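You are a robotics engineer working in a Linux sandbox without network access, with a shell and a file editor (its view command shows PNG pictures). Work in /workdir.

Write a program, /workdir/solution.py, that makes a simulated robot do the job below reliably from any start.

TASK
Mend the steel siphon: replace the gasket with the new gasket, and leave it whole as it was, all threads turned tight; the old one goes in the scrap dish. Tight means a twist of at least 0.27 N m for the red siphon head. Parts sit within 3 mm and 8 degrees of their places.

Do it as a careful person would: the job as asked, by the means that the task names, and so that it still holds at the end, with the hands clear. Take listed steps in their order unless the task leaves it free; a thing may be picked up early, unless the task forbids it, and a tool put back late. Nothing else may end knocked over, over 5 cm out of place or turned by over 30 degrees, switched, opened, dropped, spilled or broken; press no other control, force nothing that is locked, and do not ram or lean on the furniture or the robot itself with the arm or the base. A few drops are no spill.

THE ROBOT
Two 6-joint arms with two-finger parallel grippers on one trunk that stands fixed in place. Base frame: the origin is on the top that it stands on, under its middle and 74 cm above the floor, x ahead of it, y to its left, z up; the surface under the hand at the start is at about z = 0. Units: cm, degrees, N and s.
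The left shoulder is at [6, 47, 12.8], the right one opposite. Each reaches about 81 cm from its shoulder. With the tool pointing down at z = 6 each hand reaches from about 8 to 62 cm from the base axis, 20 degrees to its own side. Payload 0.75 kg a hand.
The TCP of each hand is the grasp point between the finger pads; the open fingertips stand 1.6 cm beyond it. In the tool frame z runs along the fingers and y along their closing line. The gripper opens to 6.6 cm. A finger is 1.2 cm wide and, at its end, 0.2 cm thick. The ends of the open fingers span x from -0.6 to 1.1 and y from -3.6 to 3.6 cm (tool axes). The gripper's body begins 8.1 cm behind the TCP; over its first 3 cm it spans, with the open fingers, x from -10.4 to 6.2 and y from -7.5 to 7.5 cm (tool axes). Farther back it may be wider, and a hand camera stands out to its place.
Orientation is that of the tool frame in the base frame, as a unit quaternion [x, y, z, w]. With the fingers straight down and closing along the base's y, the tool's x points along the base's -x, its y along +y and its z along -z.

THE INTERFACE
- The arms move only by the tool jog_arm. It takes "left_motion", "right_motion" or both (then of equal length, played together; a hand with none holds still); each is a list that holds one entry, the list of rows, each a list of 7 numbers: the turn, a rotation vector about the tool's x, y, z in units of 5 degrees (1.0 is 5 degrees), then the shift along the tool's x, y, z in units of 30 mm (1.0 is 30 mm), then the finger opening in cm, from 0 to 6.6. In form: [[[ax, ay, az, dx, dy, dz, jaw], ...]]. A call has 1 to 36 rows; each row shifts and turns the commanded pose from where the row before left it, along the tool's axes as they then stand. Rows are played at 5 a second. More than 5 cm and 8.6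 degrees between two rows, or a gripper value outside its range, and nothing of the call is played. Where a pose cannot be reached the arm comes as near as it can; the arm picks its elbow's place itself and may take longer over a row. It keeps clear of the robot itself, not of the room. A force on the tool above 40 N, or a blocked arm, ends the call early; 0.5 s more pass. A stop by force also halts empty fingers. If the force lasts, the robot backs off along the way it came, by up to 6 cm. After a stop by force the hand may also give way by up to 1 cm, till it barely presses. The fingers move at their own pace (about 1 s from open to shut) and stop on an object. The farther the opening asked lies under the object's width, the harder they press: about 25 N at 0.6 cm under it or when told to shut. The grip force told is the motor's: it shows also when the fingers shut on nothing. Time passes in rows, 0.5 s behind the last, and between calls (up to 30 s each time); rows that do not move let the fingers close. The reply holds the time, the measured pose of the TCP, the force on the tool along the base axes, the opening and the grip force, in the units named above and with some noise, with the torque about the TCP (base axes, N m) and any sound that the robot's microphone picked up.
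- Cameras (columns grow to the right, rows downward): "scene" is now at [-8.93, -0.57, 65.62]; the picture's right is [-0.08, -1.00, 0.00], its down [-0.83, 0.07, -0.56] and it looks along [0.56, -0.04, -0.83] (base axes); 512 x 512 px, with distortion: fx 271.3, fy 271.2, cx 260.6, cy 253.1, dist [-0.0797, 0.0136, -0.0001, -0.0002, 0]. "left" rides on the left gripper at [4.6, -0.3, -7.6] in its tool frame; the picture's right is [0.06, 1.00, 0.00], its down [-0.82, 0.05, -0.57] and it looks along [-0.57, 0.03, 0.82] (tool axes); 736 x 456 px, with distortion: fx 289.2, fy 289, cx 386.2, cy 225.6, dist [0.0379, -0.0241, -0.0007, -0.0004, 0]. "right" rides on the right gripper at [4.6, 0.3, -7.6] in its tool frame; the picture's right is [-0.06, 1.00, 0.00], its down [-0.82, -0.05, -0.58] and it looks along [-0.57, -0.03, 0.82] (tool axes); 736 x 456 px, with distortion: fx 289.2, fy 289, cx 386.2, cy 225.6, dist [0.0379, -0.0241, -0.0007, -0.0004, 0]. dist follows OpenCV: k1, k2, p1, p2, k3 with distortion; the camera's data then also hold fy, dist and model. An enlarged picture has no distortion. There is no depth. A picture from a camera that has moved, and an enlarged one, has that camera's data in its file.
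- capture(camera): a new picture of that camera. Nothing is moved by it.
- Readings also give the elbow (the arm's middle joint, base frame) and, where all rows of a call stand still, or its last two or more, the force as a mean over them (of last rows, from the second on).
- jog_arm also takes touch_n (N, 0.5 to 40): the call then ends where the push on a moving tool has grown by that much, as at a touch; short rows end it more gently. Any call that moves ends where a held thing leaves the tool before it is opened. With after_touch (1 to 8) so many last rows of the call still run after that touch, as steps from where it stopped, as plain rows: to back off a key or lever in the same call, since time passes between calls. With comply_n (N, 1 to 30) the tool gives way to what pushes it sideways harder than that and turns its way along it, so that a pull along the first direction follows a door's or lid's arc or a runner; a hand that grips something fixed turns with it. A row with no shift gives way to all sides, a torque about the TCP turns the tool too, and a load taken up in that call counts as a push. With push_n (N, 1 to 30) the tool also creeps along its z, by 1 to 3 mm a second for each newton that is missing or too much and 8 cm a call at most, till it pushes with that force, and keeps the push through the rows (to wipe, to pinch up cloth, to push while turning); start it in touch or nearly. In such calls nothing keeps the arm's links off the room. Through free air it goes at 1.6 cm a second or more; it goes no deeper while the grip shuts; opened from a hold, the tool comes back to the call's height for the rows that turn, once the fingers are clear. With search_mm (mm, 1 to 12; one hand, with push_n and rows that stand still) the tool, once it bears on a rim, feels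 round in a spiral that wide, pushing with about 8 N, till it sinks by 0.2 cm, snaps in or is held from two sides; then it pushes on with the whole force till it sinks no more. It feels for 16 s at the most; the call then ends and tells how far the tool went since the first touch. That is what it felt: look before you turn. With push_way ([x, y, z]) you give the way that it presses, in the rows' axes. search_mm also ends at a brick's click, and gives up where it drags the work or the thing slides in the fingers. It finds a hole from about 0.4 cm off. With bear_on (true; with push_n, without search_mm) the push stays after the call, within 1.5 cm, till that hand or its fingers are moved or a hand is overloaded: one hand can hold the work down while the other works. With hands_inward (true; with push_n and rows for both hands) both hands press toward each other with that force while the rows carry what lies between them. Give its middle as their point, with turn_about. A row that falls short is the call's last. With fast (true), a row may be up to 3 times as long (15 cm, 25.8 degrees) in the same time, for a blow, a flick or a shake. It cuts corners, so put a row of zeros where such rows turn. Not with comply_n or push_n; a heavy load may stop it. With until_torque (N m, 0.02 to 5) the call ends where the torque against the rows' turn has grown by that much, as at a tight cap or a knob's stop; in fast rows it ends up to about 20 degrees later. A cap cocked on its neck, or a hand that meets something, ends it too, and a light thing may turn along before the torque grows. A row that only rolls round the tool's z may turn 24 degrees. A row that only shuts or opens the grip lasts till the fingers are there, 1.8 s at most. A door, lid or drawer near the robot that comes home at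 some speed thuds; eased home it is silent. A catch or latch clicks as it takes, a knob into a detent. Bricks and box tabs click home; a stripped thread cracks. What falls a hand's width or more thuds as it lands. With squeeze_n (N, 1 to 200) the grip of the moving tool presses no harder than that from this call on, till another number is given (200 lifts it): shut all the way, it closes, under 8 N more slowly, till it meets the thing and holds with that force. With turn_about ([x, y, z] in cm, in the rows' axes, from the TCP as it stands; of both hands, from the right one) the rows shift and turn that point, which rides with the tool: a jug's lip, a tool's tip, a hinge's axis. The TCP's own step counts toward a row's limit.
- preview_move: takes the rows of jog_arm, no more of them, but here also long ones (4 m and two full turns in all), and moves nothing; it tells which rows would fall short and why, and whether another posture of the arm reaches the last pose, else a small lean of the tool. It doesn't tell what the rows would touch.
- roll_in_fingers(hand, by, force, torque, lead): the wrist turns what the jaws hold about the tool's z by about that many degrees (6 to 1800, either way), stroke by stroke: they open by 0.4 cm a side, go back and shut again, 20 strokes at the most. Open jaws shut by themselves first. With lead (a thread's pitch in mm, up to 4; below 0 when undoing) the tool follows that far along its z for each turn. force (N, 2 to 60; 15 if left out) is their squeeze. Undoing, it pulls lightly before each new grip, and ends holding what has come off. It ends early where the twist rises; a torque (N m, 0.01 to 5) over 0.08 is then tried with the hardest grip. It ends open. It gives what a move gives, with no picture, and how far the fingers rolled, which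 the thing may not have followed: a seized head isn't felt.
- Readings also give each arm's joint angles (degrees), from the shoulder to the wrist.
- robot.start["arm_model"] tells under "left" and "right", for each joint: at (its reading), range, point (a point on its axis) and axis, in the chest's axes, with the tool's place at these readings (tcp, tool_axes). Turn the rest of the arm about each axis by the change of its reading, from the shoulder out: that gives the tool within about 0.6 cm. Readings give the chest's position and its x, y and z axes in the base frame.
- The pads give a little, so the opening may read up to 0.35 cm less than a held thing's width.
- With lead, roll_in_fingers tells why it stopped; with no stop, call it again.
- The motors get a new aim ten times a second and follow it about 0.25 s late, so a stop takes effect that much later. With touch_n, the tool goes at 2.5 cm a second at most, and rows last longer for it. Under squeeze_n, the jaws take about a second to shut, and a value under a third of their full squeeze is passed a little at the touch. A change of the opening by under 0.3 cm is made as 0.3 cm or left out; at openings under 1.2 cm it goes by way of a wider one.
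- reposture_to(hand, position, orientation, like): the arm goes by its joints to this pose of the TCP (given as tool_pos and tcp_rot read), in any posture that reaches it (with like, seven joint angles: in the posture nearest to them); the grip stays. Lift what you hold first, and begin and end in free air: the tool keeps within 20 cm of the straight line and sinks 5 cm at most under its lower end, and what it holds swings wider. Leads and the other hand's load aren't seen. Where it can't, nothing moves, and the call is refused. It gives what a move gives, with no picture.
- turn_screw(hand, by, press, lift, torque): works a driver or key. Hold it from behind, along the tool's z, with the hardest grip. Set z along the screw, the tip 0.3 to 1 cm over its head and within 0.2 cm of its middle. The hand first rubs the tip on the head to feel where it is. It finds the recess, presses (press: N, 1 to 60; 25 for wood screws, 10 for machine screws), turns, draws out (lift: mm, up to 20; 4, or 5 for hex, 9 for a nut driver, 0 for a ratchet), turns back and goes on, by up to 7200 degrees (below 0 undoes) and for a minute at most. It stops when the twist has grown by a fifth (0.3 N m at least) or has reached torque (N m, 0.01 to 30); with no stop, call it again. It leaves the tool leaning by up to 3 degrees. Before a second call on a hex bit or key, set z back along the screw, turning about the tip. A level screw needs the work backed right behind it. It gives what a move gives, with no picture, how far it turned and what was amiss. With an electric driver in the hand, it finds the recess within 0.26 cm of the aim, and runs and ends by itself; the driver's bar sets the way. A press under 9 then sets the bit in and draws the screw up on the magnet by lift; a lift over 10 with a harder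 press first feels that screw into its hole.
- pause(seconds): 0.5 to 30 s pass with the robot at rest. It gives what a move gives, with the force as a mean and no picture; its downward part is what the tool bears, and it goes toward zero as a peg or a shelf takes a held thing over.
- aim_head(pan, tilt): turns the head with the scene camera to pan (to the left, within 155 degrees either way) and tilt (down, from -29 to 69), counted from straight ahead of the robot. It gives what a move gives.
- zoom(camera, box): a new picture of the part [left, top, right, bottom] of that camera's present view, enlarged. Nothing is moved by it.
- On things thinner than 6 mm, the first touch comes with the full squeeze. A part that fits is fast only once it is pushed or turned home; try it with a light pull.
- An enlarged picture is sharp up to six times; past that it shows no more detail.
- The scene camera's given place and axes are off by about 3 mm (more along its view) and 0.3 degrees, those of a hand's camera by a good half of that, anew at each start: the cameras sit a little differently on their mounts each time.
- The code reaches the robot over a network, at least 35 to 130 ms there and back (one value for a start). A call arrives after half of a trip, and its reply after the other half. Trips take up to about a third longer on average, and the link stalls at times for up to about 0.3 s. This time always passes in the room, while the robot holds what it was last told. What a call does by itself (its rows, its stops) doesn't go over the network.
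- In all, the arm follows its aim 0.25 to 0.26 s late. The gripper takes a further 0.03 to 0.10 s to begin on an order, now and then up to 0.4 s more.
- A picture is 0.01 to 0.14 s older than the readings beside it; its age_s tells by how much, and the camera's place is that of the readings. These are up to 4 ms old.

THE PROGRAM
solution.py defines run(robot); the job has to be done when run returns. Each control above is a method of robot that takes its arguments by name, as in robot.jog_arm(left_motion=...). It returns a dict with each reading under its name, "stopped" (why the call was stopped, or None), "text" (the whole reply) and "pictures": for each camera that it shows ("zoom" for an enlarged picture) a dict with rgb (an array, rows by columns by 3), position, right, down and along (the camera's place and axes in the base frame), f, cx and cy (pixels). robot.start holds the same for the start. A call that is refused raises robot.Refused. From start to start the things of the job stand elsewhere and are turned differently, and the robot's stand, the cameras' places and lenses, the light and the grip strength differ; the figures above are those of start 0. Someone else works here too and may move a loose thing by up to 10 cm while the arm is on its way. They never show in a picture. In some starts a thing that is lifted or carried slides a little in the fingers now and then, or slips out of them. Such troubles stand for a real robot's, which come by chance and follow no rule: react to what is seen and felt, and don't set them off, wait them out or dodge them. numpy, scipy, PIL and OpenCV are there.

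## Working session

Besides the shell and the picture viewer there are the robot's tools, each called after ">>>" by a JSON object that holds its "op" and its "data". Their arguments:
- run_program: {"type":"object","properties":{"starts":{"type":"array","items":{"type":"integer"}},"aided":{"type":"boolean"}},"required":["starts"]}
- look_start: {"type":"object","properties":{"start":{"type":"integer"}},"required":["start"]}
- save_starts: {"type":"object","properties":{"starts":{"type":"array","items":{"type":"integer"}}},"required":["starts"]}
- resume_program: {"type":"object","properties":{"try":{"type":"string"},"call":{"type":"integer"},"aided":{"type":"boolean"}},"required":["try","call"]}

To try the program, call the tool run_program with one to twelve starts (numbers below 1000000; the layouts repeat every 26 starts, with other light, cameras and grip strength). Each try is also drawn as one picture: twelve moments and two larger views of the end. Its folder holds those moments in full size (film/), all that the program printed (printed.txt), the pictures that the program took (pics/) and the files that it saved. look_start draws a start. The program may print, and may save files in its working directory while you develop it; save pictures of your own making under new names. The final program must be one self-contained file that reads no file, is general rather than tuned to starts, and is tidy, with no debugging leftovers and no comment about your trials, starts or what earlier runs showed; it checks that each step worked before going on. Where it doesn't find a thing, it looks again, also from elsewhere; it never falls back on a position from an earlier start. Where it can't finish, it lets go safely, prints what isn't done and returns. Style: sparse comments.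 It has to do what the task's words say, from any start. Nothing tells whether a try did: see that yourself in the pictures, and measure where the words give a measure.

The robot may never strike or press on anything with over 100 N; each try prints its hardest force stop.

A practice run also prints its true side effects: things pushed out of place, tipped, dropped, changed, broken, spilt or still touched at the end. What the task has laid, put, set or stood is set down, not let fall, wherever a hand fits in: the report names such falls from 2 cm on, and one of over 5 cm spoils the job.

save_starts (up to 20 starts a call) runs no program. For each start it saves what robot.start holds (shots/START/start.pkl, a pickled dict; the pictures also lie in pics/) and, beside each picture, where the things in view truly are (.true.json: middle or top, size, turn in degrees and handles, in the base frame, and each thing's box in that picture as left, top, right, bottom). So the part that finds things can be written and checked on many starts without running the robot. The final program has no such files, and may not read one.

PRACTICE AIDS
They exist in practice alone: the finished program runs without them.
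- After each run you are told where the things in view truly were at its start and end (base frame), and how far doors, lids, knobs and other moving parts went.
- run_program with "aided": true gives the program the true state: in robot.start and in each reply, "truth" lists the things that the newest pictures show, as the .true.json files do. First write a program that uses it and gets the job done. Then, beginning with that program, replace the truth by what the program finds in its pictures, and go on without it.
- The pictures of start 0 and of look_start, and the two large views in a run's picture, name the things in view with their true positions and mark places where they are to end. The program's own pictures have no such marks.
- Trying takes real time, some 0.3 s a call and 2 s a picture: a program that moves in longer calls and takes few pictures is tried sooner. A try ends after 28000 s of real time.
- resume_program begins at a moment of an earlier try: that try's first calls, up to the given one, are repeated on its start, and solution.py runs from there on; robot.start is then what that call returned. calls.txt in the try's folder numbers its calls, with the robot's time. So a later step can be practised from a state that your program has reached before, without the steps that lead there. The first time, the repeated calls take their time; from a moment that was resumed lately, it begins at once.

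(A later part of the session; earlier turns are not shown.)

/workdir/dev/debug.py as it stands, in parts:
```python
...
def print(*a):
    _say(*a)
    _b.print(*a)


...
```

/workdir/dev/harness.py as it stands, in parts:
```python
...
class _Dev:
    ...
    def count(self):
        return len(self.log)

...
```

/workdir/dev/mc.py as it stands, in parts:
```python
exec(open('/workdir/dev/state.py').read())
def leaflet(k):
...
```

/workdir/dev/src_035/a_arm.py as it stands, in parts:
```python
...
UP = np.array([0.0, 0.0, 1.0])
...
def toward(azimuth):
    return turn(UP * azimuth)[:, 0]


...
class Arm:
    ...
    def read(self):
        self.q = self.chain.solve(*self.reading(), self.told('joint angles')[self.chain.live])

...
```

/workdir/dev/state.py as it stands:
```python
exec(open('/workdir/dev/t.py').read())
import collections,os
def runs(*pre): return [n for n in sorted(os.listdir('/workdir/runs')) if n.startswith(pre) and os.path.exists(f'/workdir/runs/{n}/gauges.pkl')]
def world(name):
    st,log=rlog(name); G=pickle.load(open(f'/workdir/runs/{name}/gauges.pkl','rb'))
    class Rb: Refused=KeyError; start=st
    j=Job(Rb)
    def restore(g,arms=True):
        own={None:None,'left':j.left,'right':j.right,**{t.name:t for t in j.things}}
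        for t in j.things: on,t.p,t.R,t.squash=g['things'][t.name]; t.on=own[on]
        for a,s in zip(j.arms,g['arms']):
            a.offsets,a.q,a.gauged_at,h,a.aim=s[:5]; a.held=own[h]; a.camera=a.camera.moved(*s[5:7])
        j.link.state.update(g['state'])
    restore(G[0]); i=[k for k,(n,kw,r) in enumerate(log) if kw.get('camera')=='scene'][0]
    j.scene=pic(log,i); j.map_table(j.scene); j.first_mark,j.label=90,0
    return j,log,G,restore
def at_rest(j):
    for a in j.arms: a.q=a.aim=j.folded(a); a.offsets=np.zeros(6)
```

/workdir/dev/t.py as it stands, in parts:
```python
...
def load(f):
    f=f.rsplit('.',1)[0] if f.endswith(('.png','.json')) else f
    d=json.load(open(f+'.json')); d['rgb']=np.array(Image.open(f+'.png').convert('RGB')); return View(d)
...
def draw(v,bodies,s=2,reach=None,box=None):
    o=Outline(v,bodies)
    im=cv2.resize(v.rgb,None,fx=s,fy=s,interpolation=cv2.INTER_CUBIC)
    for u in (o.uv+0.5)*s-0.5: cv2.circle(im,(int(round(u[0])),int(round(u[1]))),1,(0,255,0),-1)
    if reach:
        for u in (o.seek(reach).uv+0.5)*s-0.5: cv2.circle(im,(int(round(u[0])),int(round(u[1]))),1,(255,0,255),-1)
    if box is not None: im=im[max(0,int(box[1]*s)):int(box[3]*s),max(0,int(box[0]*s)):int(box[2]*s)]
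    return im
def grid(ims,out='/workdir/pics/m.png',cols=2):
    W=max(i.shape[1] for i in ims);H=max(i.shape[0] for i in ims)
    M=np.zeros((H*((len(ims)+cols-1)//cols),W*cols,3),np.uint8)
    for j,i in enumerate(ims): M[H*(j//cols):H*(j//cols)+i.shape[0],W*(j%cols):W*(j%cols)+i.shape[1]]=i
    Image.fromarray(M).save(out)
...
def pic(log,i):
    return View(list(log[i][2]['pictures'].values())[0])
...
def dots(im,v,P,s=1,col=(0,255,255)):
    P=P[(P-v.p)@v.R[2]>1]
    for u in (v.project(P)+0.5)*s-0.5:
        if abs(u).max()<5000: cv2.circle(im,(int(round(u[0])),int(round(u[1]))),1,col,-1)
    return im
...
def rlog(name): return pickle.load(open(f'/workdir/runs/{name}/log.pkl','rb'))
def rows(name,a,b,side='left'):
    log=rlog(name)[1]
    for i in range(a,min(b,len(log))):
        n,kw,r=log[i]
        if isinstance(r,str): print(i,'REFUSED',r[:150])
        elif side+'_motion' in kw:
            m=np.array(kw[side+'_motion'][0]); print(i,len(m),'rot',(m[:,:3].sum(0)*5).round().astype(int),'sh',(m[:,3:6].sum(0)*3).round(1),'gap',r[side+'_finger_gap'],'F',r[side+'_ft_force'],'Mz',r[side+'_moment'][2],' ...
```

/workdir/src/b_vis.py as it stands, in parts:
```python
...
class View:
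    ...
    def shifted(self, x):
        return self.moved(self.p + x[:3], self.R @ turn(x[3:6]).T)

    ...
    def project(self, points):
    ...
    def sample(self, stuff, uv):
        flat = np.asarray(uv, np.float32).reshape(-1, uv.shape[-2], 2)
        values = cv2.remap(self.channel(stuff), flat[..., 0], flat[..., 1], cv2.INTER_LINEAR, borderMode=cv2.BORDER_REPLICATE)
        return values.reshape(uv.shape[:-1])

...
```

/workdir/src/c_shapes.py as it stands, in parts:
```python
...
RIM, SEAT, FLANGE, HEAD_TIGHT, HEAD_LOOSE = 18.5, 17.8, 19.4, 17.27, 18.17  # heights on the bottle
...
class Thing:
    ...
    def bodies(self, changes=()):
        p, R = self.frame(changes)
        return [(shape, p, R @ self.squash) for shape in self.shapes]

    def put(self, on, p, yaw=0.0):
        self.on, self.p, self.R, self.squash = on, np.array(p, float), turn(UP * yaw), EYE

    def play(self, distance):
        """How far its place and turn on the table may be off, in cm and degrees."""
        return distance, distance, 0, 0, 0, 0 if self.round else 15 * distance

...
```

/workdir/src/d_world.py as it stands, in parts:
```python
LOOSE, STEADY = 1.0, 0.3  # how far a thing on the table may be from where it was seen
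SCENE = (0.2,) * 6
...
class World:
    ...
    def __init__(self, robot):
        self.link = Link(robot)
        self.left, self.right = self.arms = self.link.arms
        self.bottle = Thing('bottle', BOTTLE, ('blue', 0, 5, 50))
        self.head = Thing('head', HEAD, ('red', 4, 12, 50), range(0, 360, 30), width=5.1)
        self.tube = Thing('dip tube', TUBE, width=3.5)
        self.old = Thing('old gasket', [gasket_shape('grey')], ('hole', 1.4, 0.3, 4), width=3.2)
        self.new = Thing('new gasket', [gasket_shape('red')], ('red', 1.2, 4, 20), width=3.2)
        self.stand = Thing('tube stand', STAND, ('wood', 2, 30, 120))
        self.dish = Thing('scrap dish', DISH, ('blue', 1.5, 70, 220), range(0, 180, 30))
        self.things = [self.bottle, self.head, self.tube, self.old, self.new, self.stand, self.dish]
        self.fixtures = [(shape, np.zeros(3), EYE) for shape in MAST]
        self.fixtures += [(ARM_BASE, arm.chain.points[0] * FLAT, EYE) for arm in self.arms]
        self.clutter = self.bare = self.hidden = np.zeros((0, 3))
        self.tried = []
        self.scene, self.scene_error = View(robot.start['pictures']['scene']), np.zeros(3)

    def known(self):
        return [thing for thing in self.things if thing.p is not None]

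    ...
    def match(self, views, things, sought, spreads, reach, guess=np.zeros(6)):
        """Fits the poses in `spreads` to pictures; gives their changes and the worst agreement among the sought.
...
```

View /workdir/runs/037_start82/film.png

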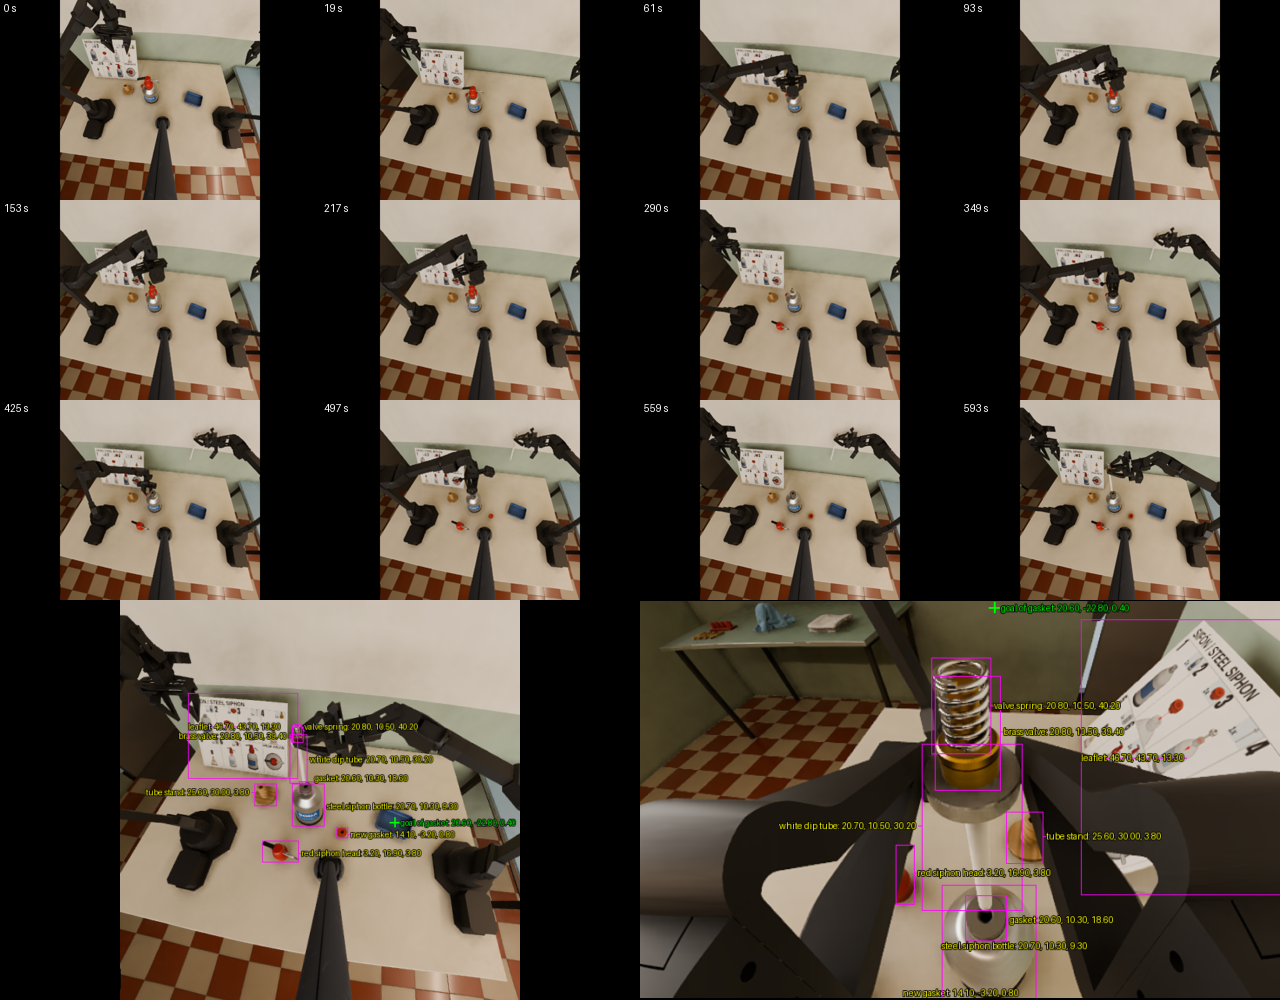

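```bash
cd /workdir && export OMP_NUM_THREADS=1 && python3 - <<'E'
exec(open('dev/state.py').read())
name='037_start82'
j,log,G,restore=world(name)
rows(name,249,272)
g=[g for g in G if g['n']==290][0]; print('believed old',g['things']['old gasket'][:2])
restore([g for g in G if g['n']==245][0]); at_rest(j); j.right.held=None; j.tube.on=j.tube.p=None
print([(k,log[k][0],log[k][1]) for k in range(278,283)])
v=pic(log,279); j.old.put(j.bottle,UP*SEAT)
ch,a=j.match([v],j.known(),[j.old],{j.old:(0,0,0,0,0,15),v:SCENE},0); print(a,ch[v])
a=draw(v.shifted(ch[v]),[b for t in j.known() for b in t.bodies()],1)
v2=pic(log,280); b=dots(v2.rgb.copy(),v2,np.array([g['things']['old gasket'][1]+2*toward(x)+UP for x in range(0,360,20)]))
grid([a,b,np.array(Image.open(f'runs/{name}/g0245.jpg')),np.array(Image.open(f'runs/{name}/g0331FAIL.jpg'))])
E
```

```text
249 1 rot [0 1 0] sh [0.2 0.  0.5] gap 6.6 F [2.9, -3.2, 2.5] Mz 0.02 p [20.3, 9.37, 20.67] 
250 2 rot [0 0 0] sh [0. 0. 0.] gap 3.07 F [3.2, -2.9, 4.2] Mz 0.03 p [20.48, 9.41, 20.56] 
251 2 rot [0 0 0] sh [-0.1 -0.  -0.3] gap 3.01 F [1.5, -0.4, 0.1] Mz 0.04 p [20.48, 9.41, 20.56] 
252 13 rot [0 0 0] sh [ 0. -0. -0.] gap 3.01 F [0.7, 0.2, -0.8] Mz -0.22 p [20.2, 9.44, 20.6] 
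253 2 rot [0 0 0] sh [-0.1 -0.  -0.3] gap 3.01 F [0.6, 1.7, -3.0] Mz -0.18 p [20.2, 9.44, 20.6] 
254 12 rot [0 0 0] sh [ 0. -0. -0.] gap 3.01 F [1.6, -0.8, -1.1] Mz -0.25 p [20.17, 9.4, 20.63] 
255 2 rot [0 0 0] sh [-0.1 -0.  -0.3] gap 3.01 F [2.1, -1.9, -2.4] Mz -0.19 p [20.18, 9.39, 20.63] 
256 12 rot [0 0 0] sh [ 0. -0. -0.] gap 3.01 F [1.6, 0.4, -5.0] Mz -0.18 p [20.16, 9.37, 20.66] 
257 2 rot [0 0 0] sh [0. 0. 0.] gap 2.98 F [2.1, -0.8, -3.5] Mz -0.14 p [20.16, 9.37, 20.66] 
258 12 rot [0 0 0] sh [ 0. -0. -0.] gap 2.98 F [0.9, -1.1, -2.6] Mz -0.2 p [20.12, 9.34, 20.72] 
259 2 rot [0 0 0] sh [-0.  -0.  -0.2] gap 3.01 F [0.3, -1.0, -2.5] Mz -0.15 p [20.11, 9.33, 20.73] 
260 12 rot [0 0 0] sh [ 0. -0. -0.] gap 3.01 F [0.0, 1.0, -4.6] Mz -0.17 p [20.15, 9.31, 20.82] 
261 2 rot [0 0 0] sh [0. 0. 0.] gap 3.01 F [0.5, 2.2, -6.7] Mz -0.16 p [20.15, 9.31, 20.82] 
262 12 rot [0 0 0] sh [ 0. -0. -0.] gap 3.01 F [1.8, -4.0, -0.3] Mz -0.19 p [20.21, 9.3, 20.91] 
263 2 rot [0 0 0] sh [-0.1 -0.  -0.3] gap 3.01 F [1.9, -1.9, -4.5] Mz -0.13 p [20.21, 9.3, 20.91] 
264 12 rot [0 0 0] sh [ 0. -0. -0.] gap 3.01 F [1.2, -3.2, -1.5] Mz -0.11 p [20.17, 9.26, 20.98] 
265 2 rot [0 0 0] sh [-0.1 -0.  -0.3] gap 3.01 F [-0.4, 3.3, -7.5] Mz -0.05 p [20.17, 9.26, 21.0] 
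266 12 rot [0 0 0] sh [ 0. -0. -0.] gap 3.01 F [1.7, -2.6, -1.5] Mz -0.08 p [20.18, 9.17, 21.25] 
267 2 rot [ 0 -1  0] sh [-0.1 -0.  -0.5] gap 3.01 F [0.7, -0.2, -3.7] Mz -0.03 p [20.17, 9.15, 21.73] 
268 12 rot [0 0 0] sh [ 0. -0. -0.] gap 0.0 F [-0.5, 3.0, -1.8] Mz -0.08 p [20.25, 9.1, 21.93] STOP
269 2 rot [0 0 0] sh [0. 0. 0.] gap 6.6 F [1.0, -3.5, 2.7] Mz 0.0 p [20.17, 9.01, 21.94] 
270 4 rot [-1 -1  0] sh [-0.3  0.  -4.7] gap 6.6 F [-2.0, 8.0, -4.4] Mz -0.06 p [20.1, 9.4, 26.66] 
271 6 rot [0 0 0] sh [-0.4  0.  -5.1] gap 6.6 F [-2.8, 8.2, -6.6] Mz -0.04 p [20.15, 9.49, 31.74] 
believed old (None, array([14.5 ,  9.24,  0.  ]))
[(278, 'capture', {'camera': 'scene'}), (279, 'zoom', {'camera': 'scene', 'box': [187, 199, 292, 304]}), (280, 'capture', {'camera': 'scene'}), (281, 'capture', {'camera': 'scene'}), (282, 'jog_arm', {'left_motion': [[[0.0, 0.0, 0.0, 0.0, 0.0, 0.0, 5.2], [0.0, 0.0, 0.0, 0.0, 0.0, 0.0, 5.2]]], 'squeeze_n': 200})]
0.6 [ 0.28  0.08 -0.09 -0.36 -0.17  0.52]
```

View /workdir/pics/m.png

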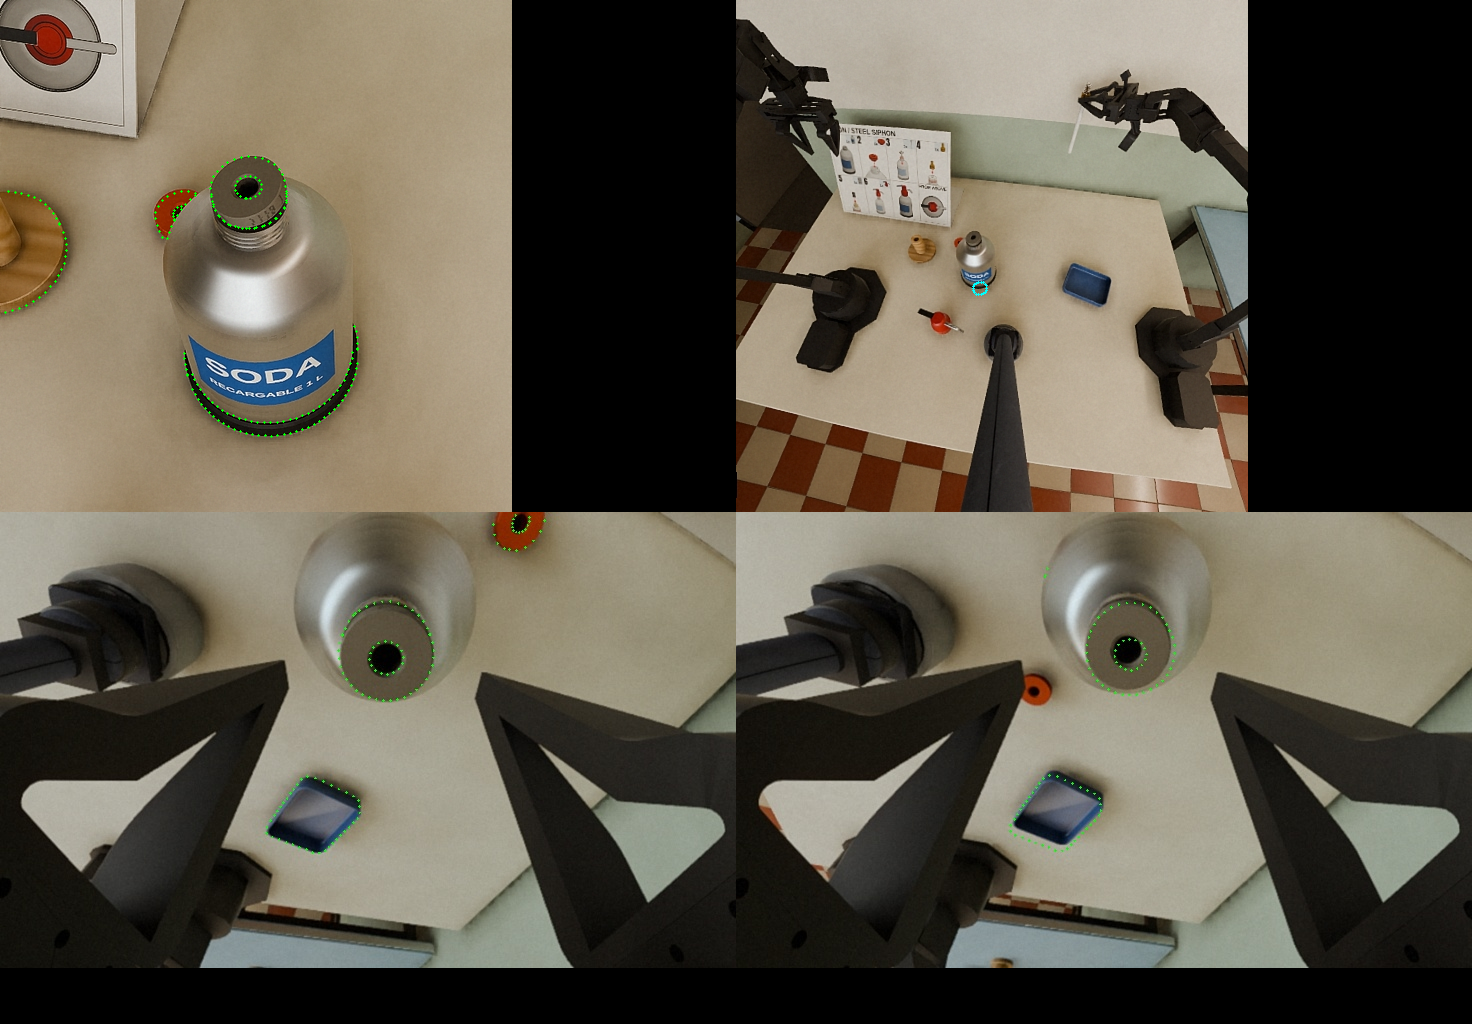

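```bash
cd /workdir && export OMP_NUM_THREADS=1 && awk '/STEP taking the old/{p=1} /STEP fitting/{exit} p' runs/030_start5/debug.txt | cut -c1-200 | head -9; cat > dev/pinch.py <<'E'
exec(open('/workdir/dev/state.py').read())
out=[]
for name in runs('031','032','034','036','037'):
    G=pickle.load(open(f'/workdir/runs/{name}/gauges.pkl','rb'))
    gs=[g for g in G if list(g['sought'])==['old gasket'] and g['things']['old gasket'][0]=='left' and g['ok']]
    if not gs: continue
    g=gs[0]; i=G.index(g); p0=g['things']['old gasket'][1]
    line=[l for l in open(f'/workdir/runs/{name}/debug.txt') if l.startswith(f"{g['n']} gauge")][0]
    ch=[float(x) for x in line.split('old[')[1].split(']')[0].split()]
    w=open(f'/workdir/runs/{name}/debug.txt').read().split('STEP taking the old')[-1].split('STEP')[0].count('w[')
    out.append((1.67-(p0[2]+ch[2]-1.6),name[1:3]+'_'+name.split('start')[1],ch[3:5],w))
for o in sorted(out): print(f'{o[0]:.2f} {o[1]} t{np.hypot(*o[2]):.0f} w{o[3]}',end=' | ')
E
python3 dev/pinch.py
```

```text
201 STEP taking the old gasket out 305 23:11:17
202 plan left [20.7   9.46 20.19] [69.  9. 84. -0. 87. -6.] tilt 0 0.1s
208 gauge 0.81 bottle[-.07 .14 0 0 0 0] left[.05 -.10 -.03 .02 .25 -1.29] old[.01 -.01 .06 0 0 0]
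211 gauge 0.62 bottle[-.04 .03 0 0 0 0] left[-.01 .03 .04 .02 -.10 .07] old[0 0 .10 0 0 0]
217 shut old gasket 3.05 15.6 err [-.02 .01 .05] [-.07 -.24 .09]
227 plan left [30.27 -1.96  2.59] [64. 45. 59.  0. 76.  4.] tilt 0 0.1s
227 noplan right [30.33 -1.5   2.5 ]
227 plan left [33.39  1.12  2.59] [59. 42. 64.  0. 74. 14.] tilt 0 0.1s
227 plan right [33.23  1.27  2.5 ] [ 61.  47.  55.   0.  78. 106.] tilt 0 0.4s
0.11 31_25 t7 w6 | 0.19 37_75 t7 w6 | 0.19 31_14 t6 w6 | 0.20 31_28 t9 w8 | 0.28 31_27 t10 w8 | 0.31 34_39 t4 w7 | 0.32 31_31 t4 w5 | 0.33 31_26 t3 w6 | 0.35 37_65 t6 w6 | 0.36 32_35 t8 w5 | 0.37 31_30 t7 w5 | 0.41 34_52 t3 w9 | 0.41 36_66 t4 w9 | 0.42 31_20 t5 w9 | 0.44 36_73 t5 w4 | 0.45 32_41 t7 w4 | 0.48 37_78 t3 w5 | 0.48 31_22 t7 w8 | 0.48 31_5 t4 w8 | 0.48 32_40 t5 w6 | 0.53 36_69 t8 w8 | 0.53 37_77 t4 w8 | 0.54 36_55 t7 w6 | 0.55 36_67 t3 w5 | 0.57 34_45 t5 w8 | 0.59 31_24 t8 w5 | 0.61 32_37 t3 w6 | 0.64 32_38 t6 w4 | 0.65 37_81 t6 w9 | 0.66 32_36 t4 w10 | 0.67 32_32 t7 w3 | 0.68 34_51 t7 w8 | 0.68 36_68 t13 w4 | 0.68 32_42 t3 w11 | 0.69 37_83 t5 w6 | 0.69 32_34 t4 w6 | 0.71 36_65 t8 w8 | 0.71 37_80 t4 w4 | 0.72 36_71 t8 w10 | 0.72 34_48 t2 w7 | 0.73 36_58 t8 w6 | 0.73 32_39 t5 w5 | 0.74 37_74 t5 w10 | 0.74 37_76 t5 w5 | 0.74 37_72 t6 w8 | 0.75 34_46 t6 w6 | 0.75 34_32 t6 w7 | 0.75 34_43 t6 w6 | 0.76 34_50 t7 w5 | 0.78 32_30 t5 w6 | 0.81 36_51 t7 w8 | 0.83 34_49 t6 w10 | 0.84 34_47 t5 w10 | 0.88 32_33 t5 w6 | 0.89 36_70 t7 w9 | 0.89 31_29 t9 w9 | 0.92 37_79 t6 w6 | 1.01 34_44 t6 w8 | 
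```

```bash
cd /workdir && export OMP_NUM_THREADS=1 && cat > dev/neck.py <<'E'
exec(open('/workdir/dev/state.py').read())
ims=[]
def dark(j,v):
    ch,a=j.match([v],j.known(),[j.bottle],{j.bottle:j.bottle.play(LOOSE),v:SCENE},2.0); v=v.shifted(ch[v])
    c=j.bottle.p+ch[j.bottle][:3]+UP*RIM
    s=v.sample('light',v.project([[c+0.9*toward(a) for a in range(0,360,15)]]))[0]
    u=v.project([c])[0]; r=int(3.5*v.f[0]/50)
    ims.append(cv2.resize(cv2.getRectSubPix(v.rgb,(2*r,2*r),tuple(map(float,u))),(100,100),interpolation=cv2.INTER_CUBIC))
    return np.median(s),np.percentile(s,70)
for name in runs('036','037'):
    st,log=rlog(name); G=pickle.load(open(f'/workdir/runs/{name}/gauges.pkl','rb'))
    go=[g for g in G if list(g['sought'])==['old gasket'] and g['things']['old gasket'][0]=='bottle']
    gn=[g for g in G if list(g['sought'])==['new gasket'] and g['things']['new gasket'][0] is None]
    gt=[g for g in G if 'dip tube' in g['sought'] and 'new gasket' in g['sought']]
    if not (go and gn and gt): continue
    j,log,G,restore=world(name); res=[]
    for g in (go[0],gn[0],gt[0]):
        restore(g); at_rest(j); j.right.held=None; j.tube.on=j.tube.p=None; j.old.on=j.old.p=None; j.new.on=j.new.p=None
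        k=max(k for k in range(g['n']) if log[k][0]=='capture' and log[k][1].get('camera')=='scene')
        res.append(dark(j,pic(log,k)))
    print(name[-2:],np.array(res).ravel())
grid(ims,cols=12)
E
python3 dev/neck.py
```

```text
51 [0.36 0.37 0.15 0.15 0.36 0.37]
55 [0.47 0.48 0.22 0.23 0.46 0.47]
58 [0.34 0.35 0.13 0.14 0.33 0.34]
65 [0.43 0.45 0.17 0.22 0.41 0.43]
66 [0.29 0.29 0.09 0.13 0.29 0.3 ]
67 [0.4  0.41 0.17 0.17 0.39 0.39]
68 [0.34 0.36 0.15 0.15 0.33 0.36]
69 [0.4  0.4  0.17 0.18 0.38 0.39]
70 [0.3  0.31 0.12 0.13 0.29 0.29]
71 [0.38 0.38 0.17 0.19 0.38 0.39]
73 [0.42 0.45 0.14 0.17 0.4  0.41]
65 [0.44 0.45 0.17 0.21 0.4  0.43]
72 [0.42 0.42 0.19 0.19 0.39 0.4 ]
74 [0.39 0.4  0.18 0.19 0.37 0.38]
75 [0.48 0.48 0.2  0.22 0.45 0.46]
76 [0.44 0.45 0.22 0.23 0.4  0.42]
77 [0.5  0.51 0.16 0.25 0.48 0.5 ]
78 [0.43 0.45 0.23 0.41 0.41 0.43]
79 [0.46 0.47 0.2  0.21 0.42 0.44]
80 [0.25 0.28 0.1  0.11 0.26 0.28]
81 [0.35 0.37 0.15 0.17 0.34 0.35]
82 [0.36 0.38 0.4  0.43 0.39 0.4 ]
83 [0.38 0.4  0.18 0.19 0.36 0.38]
```

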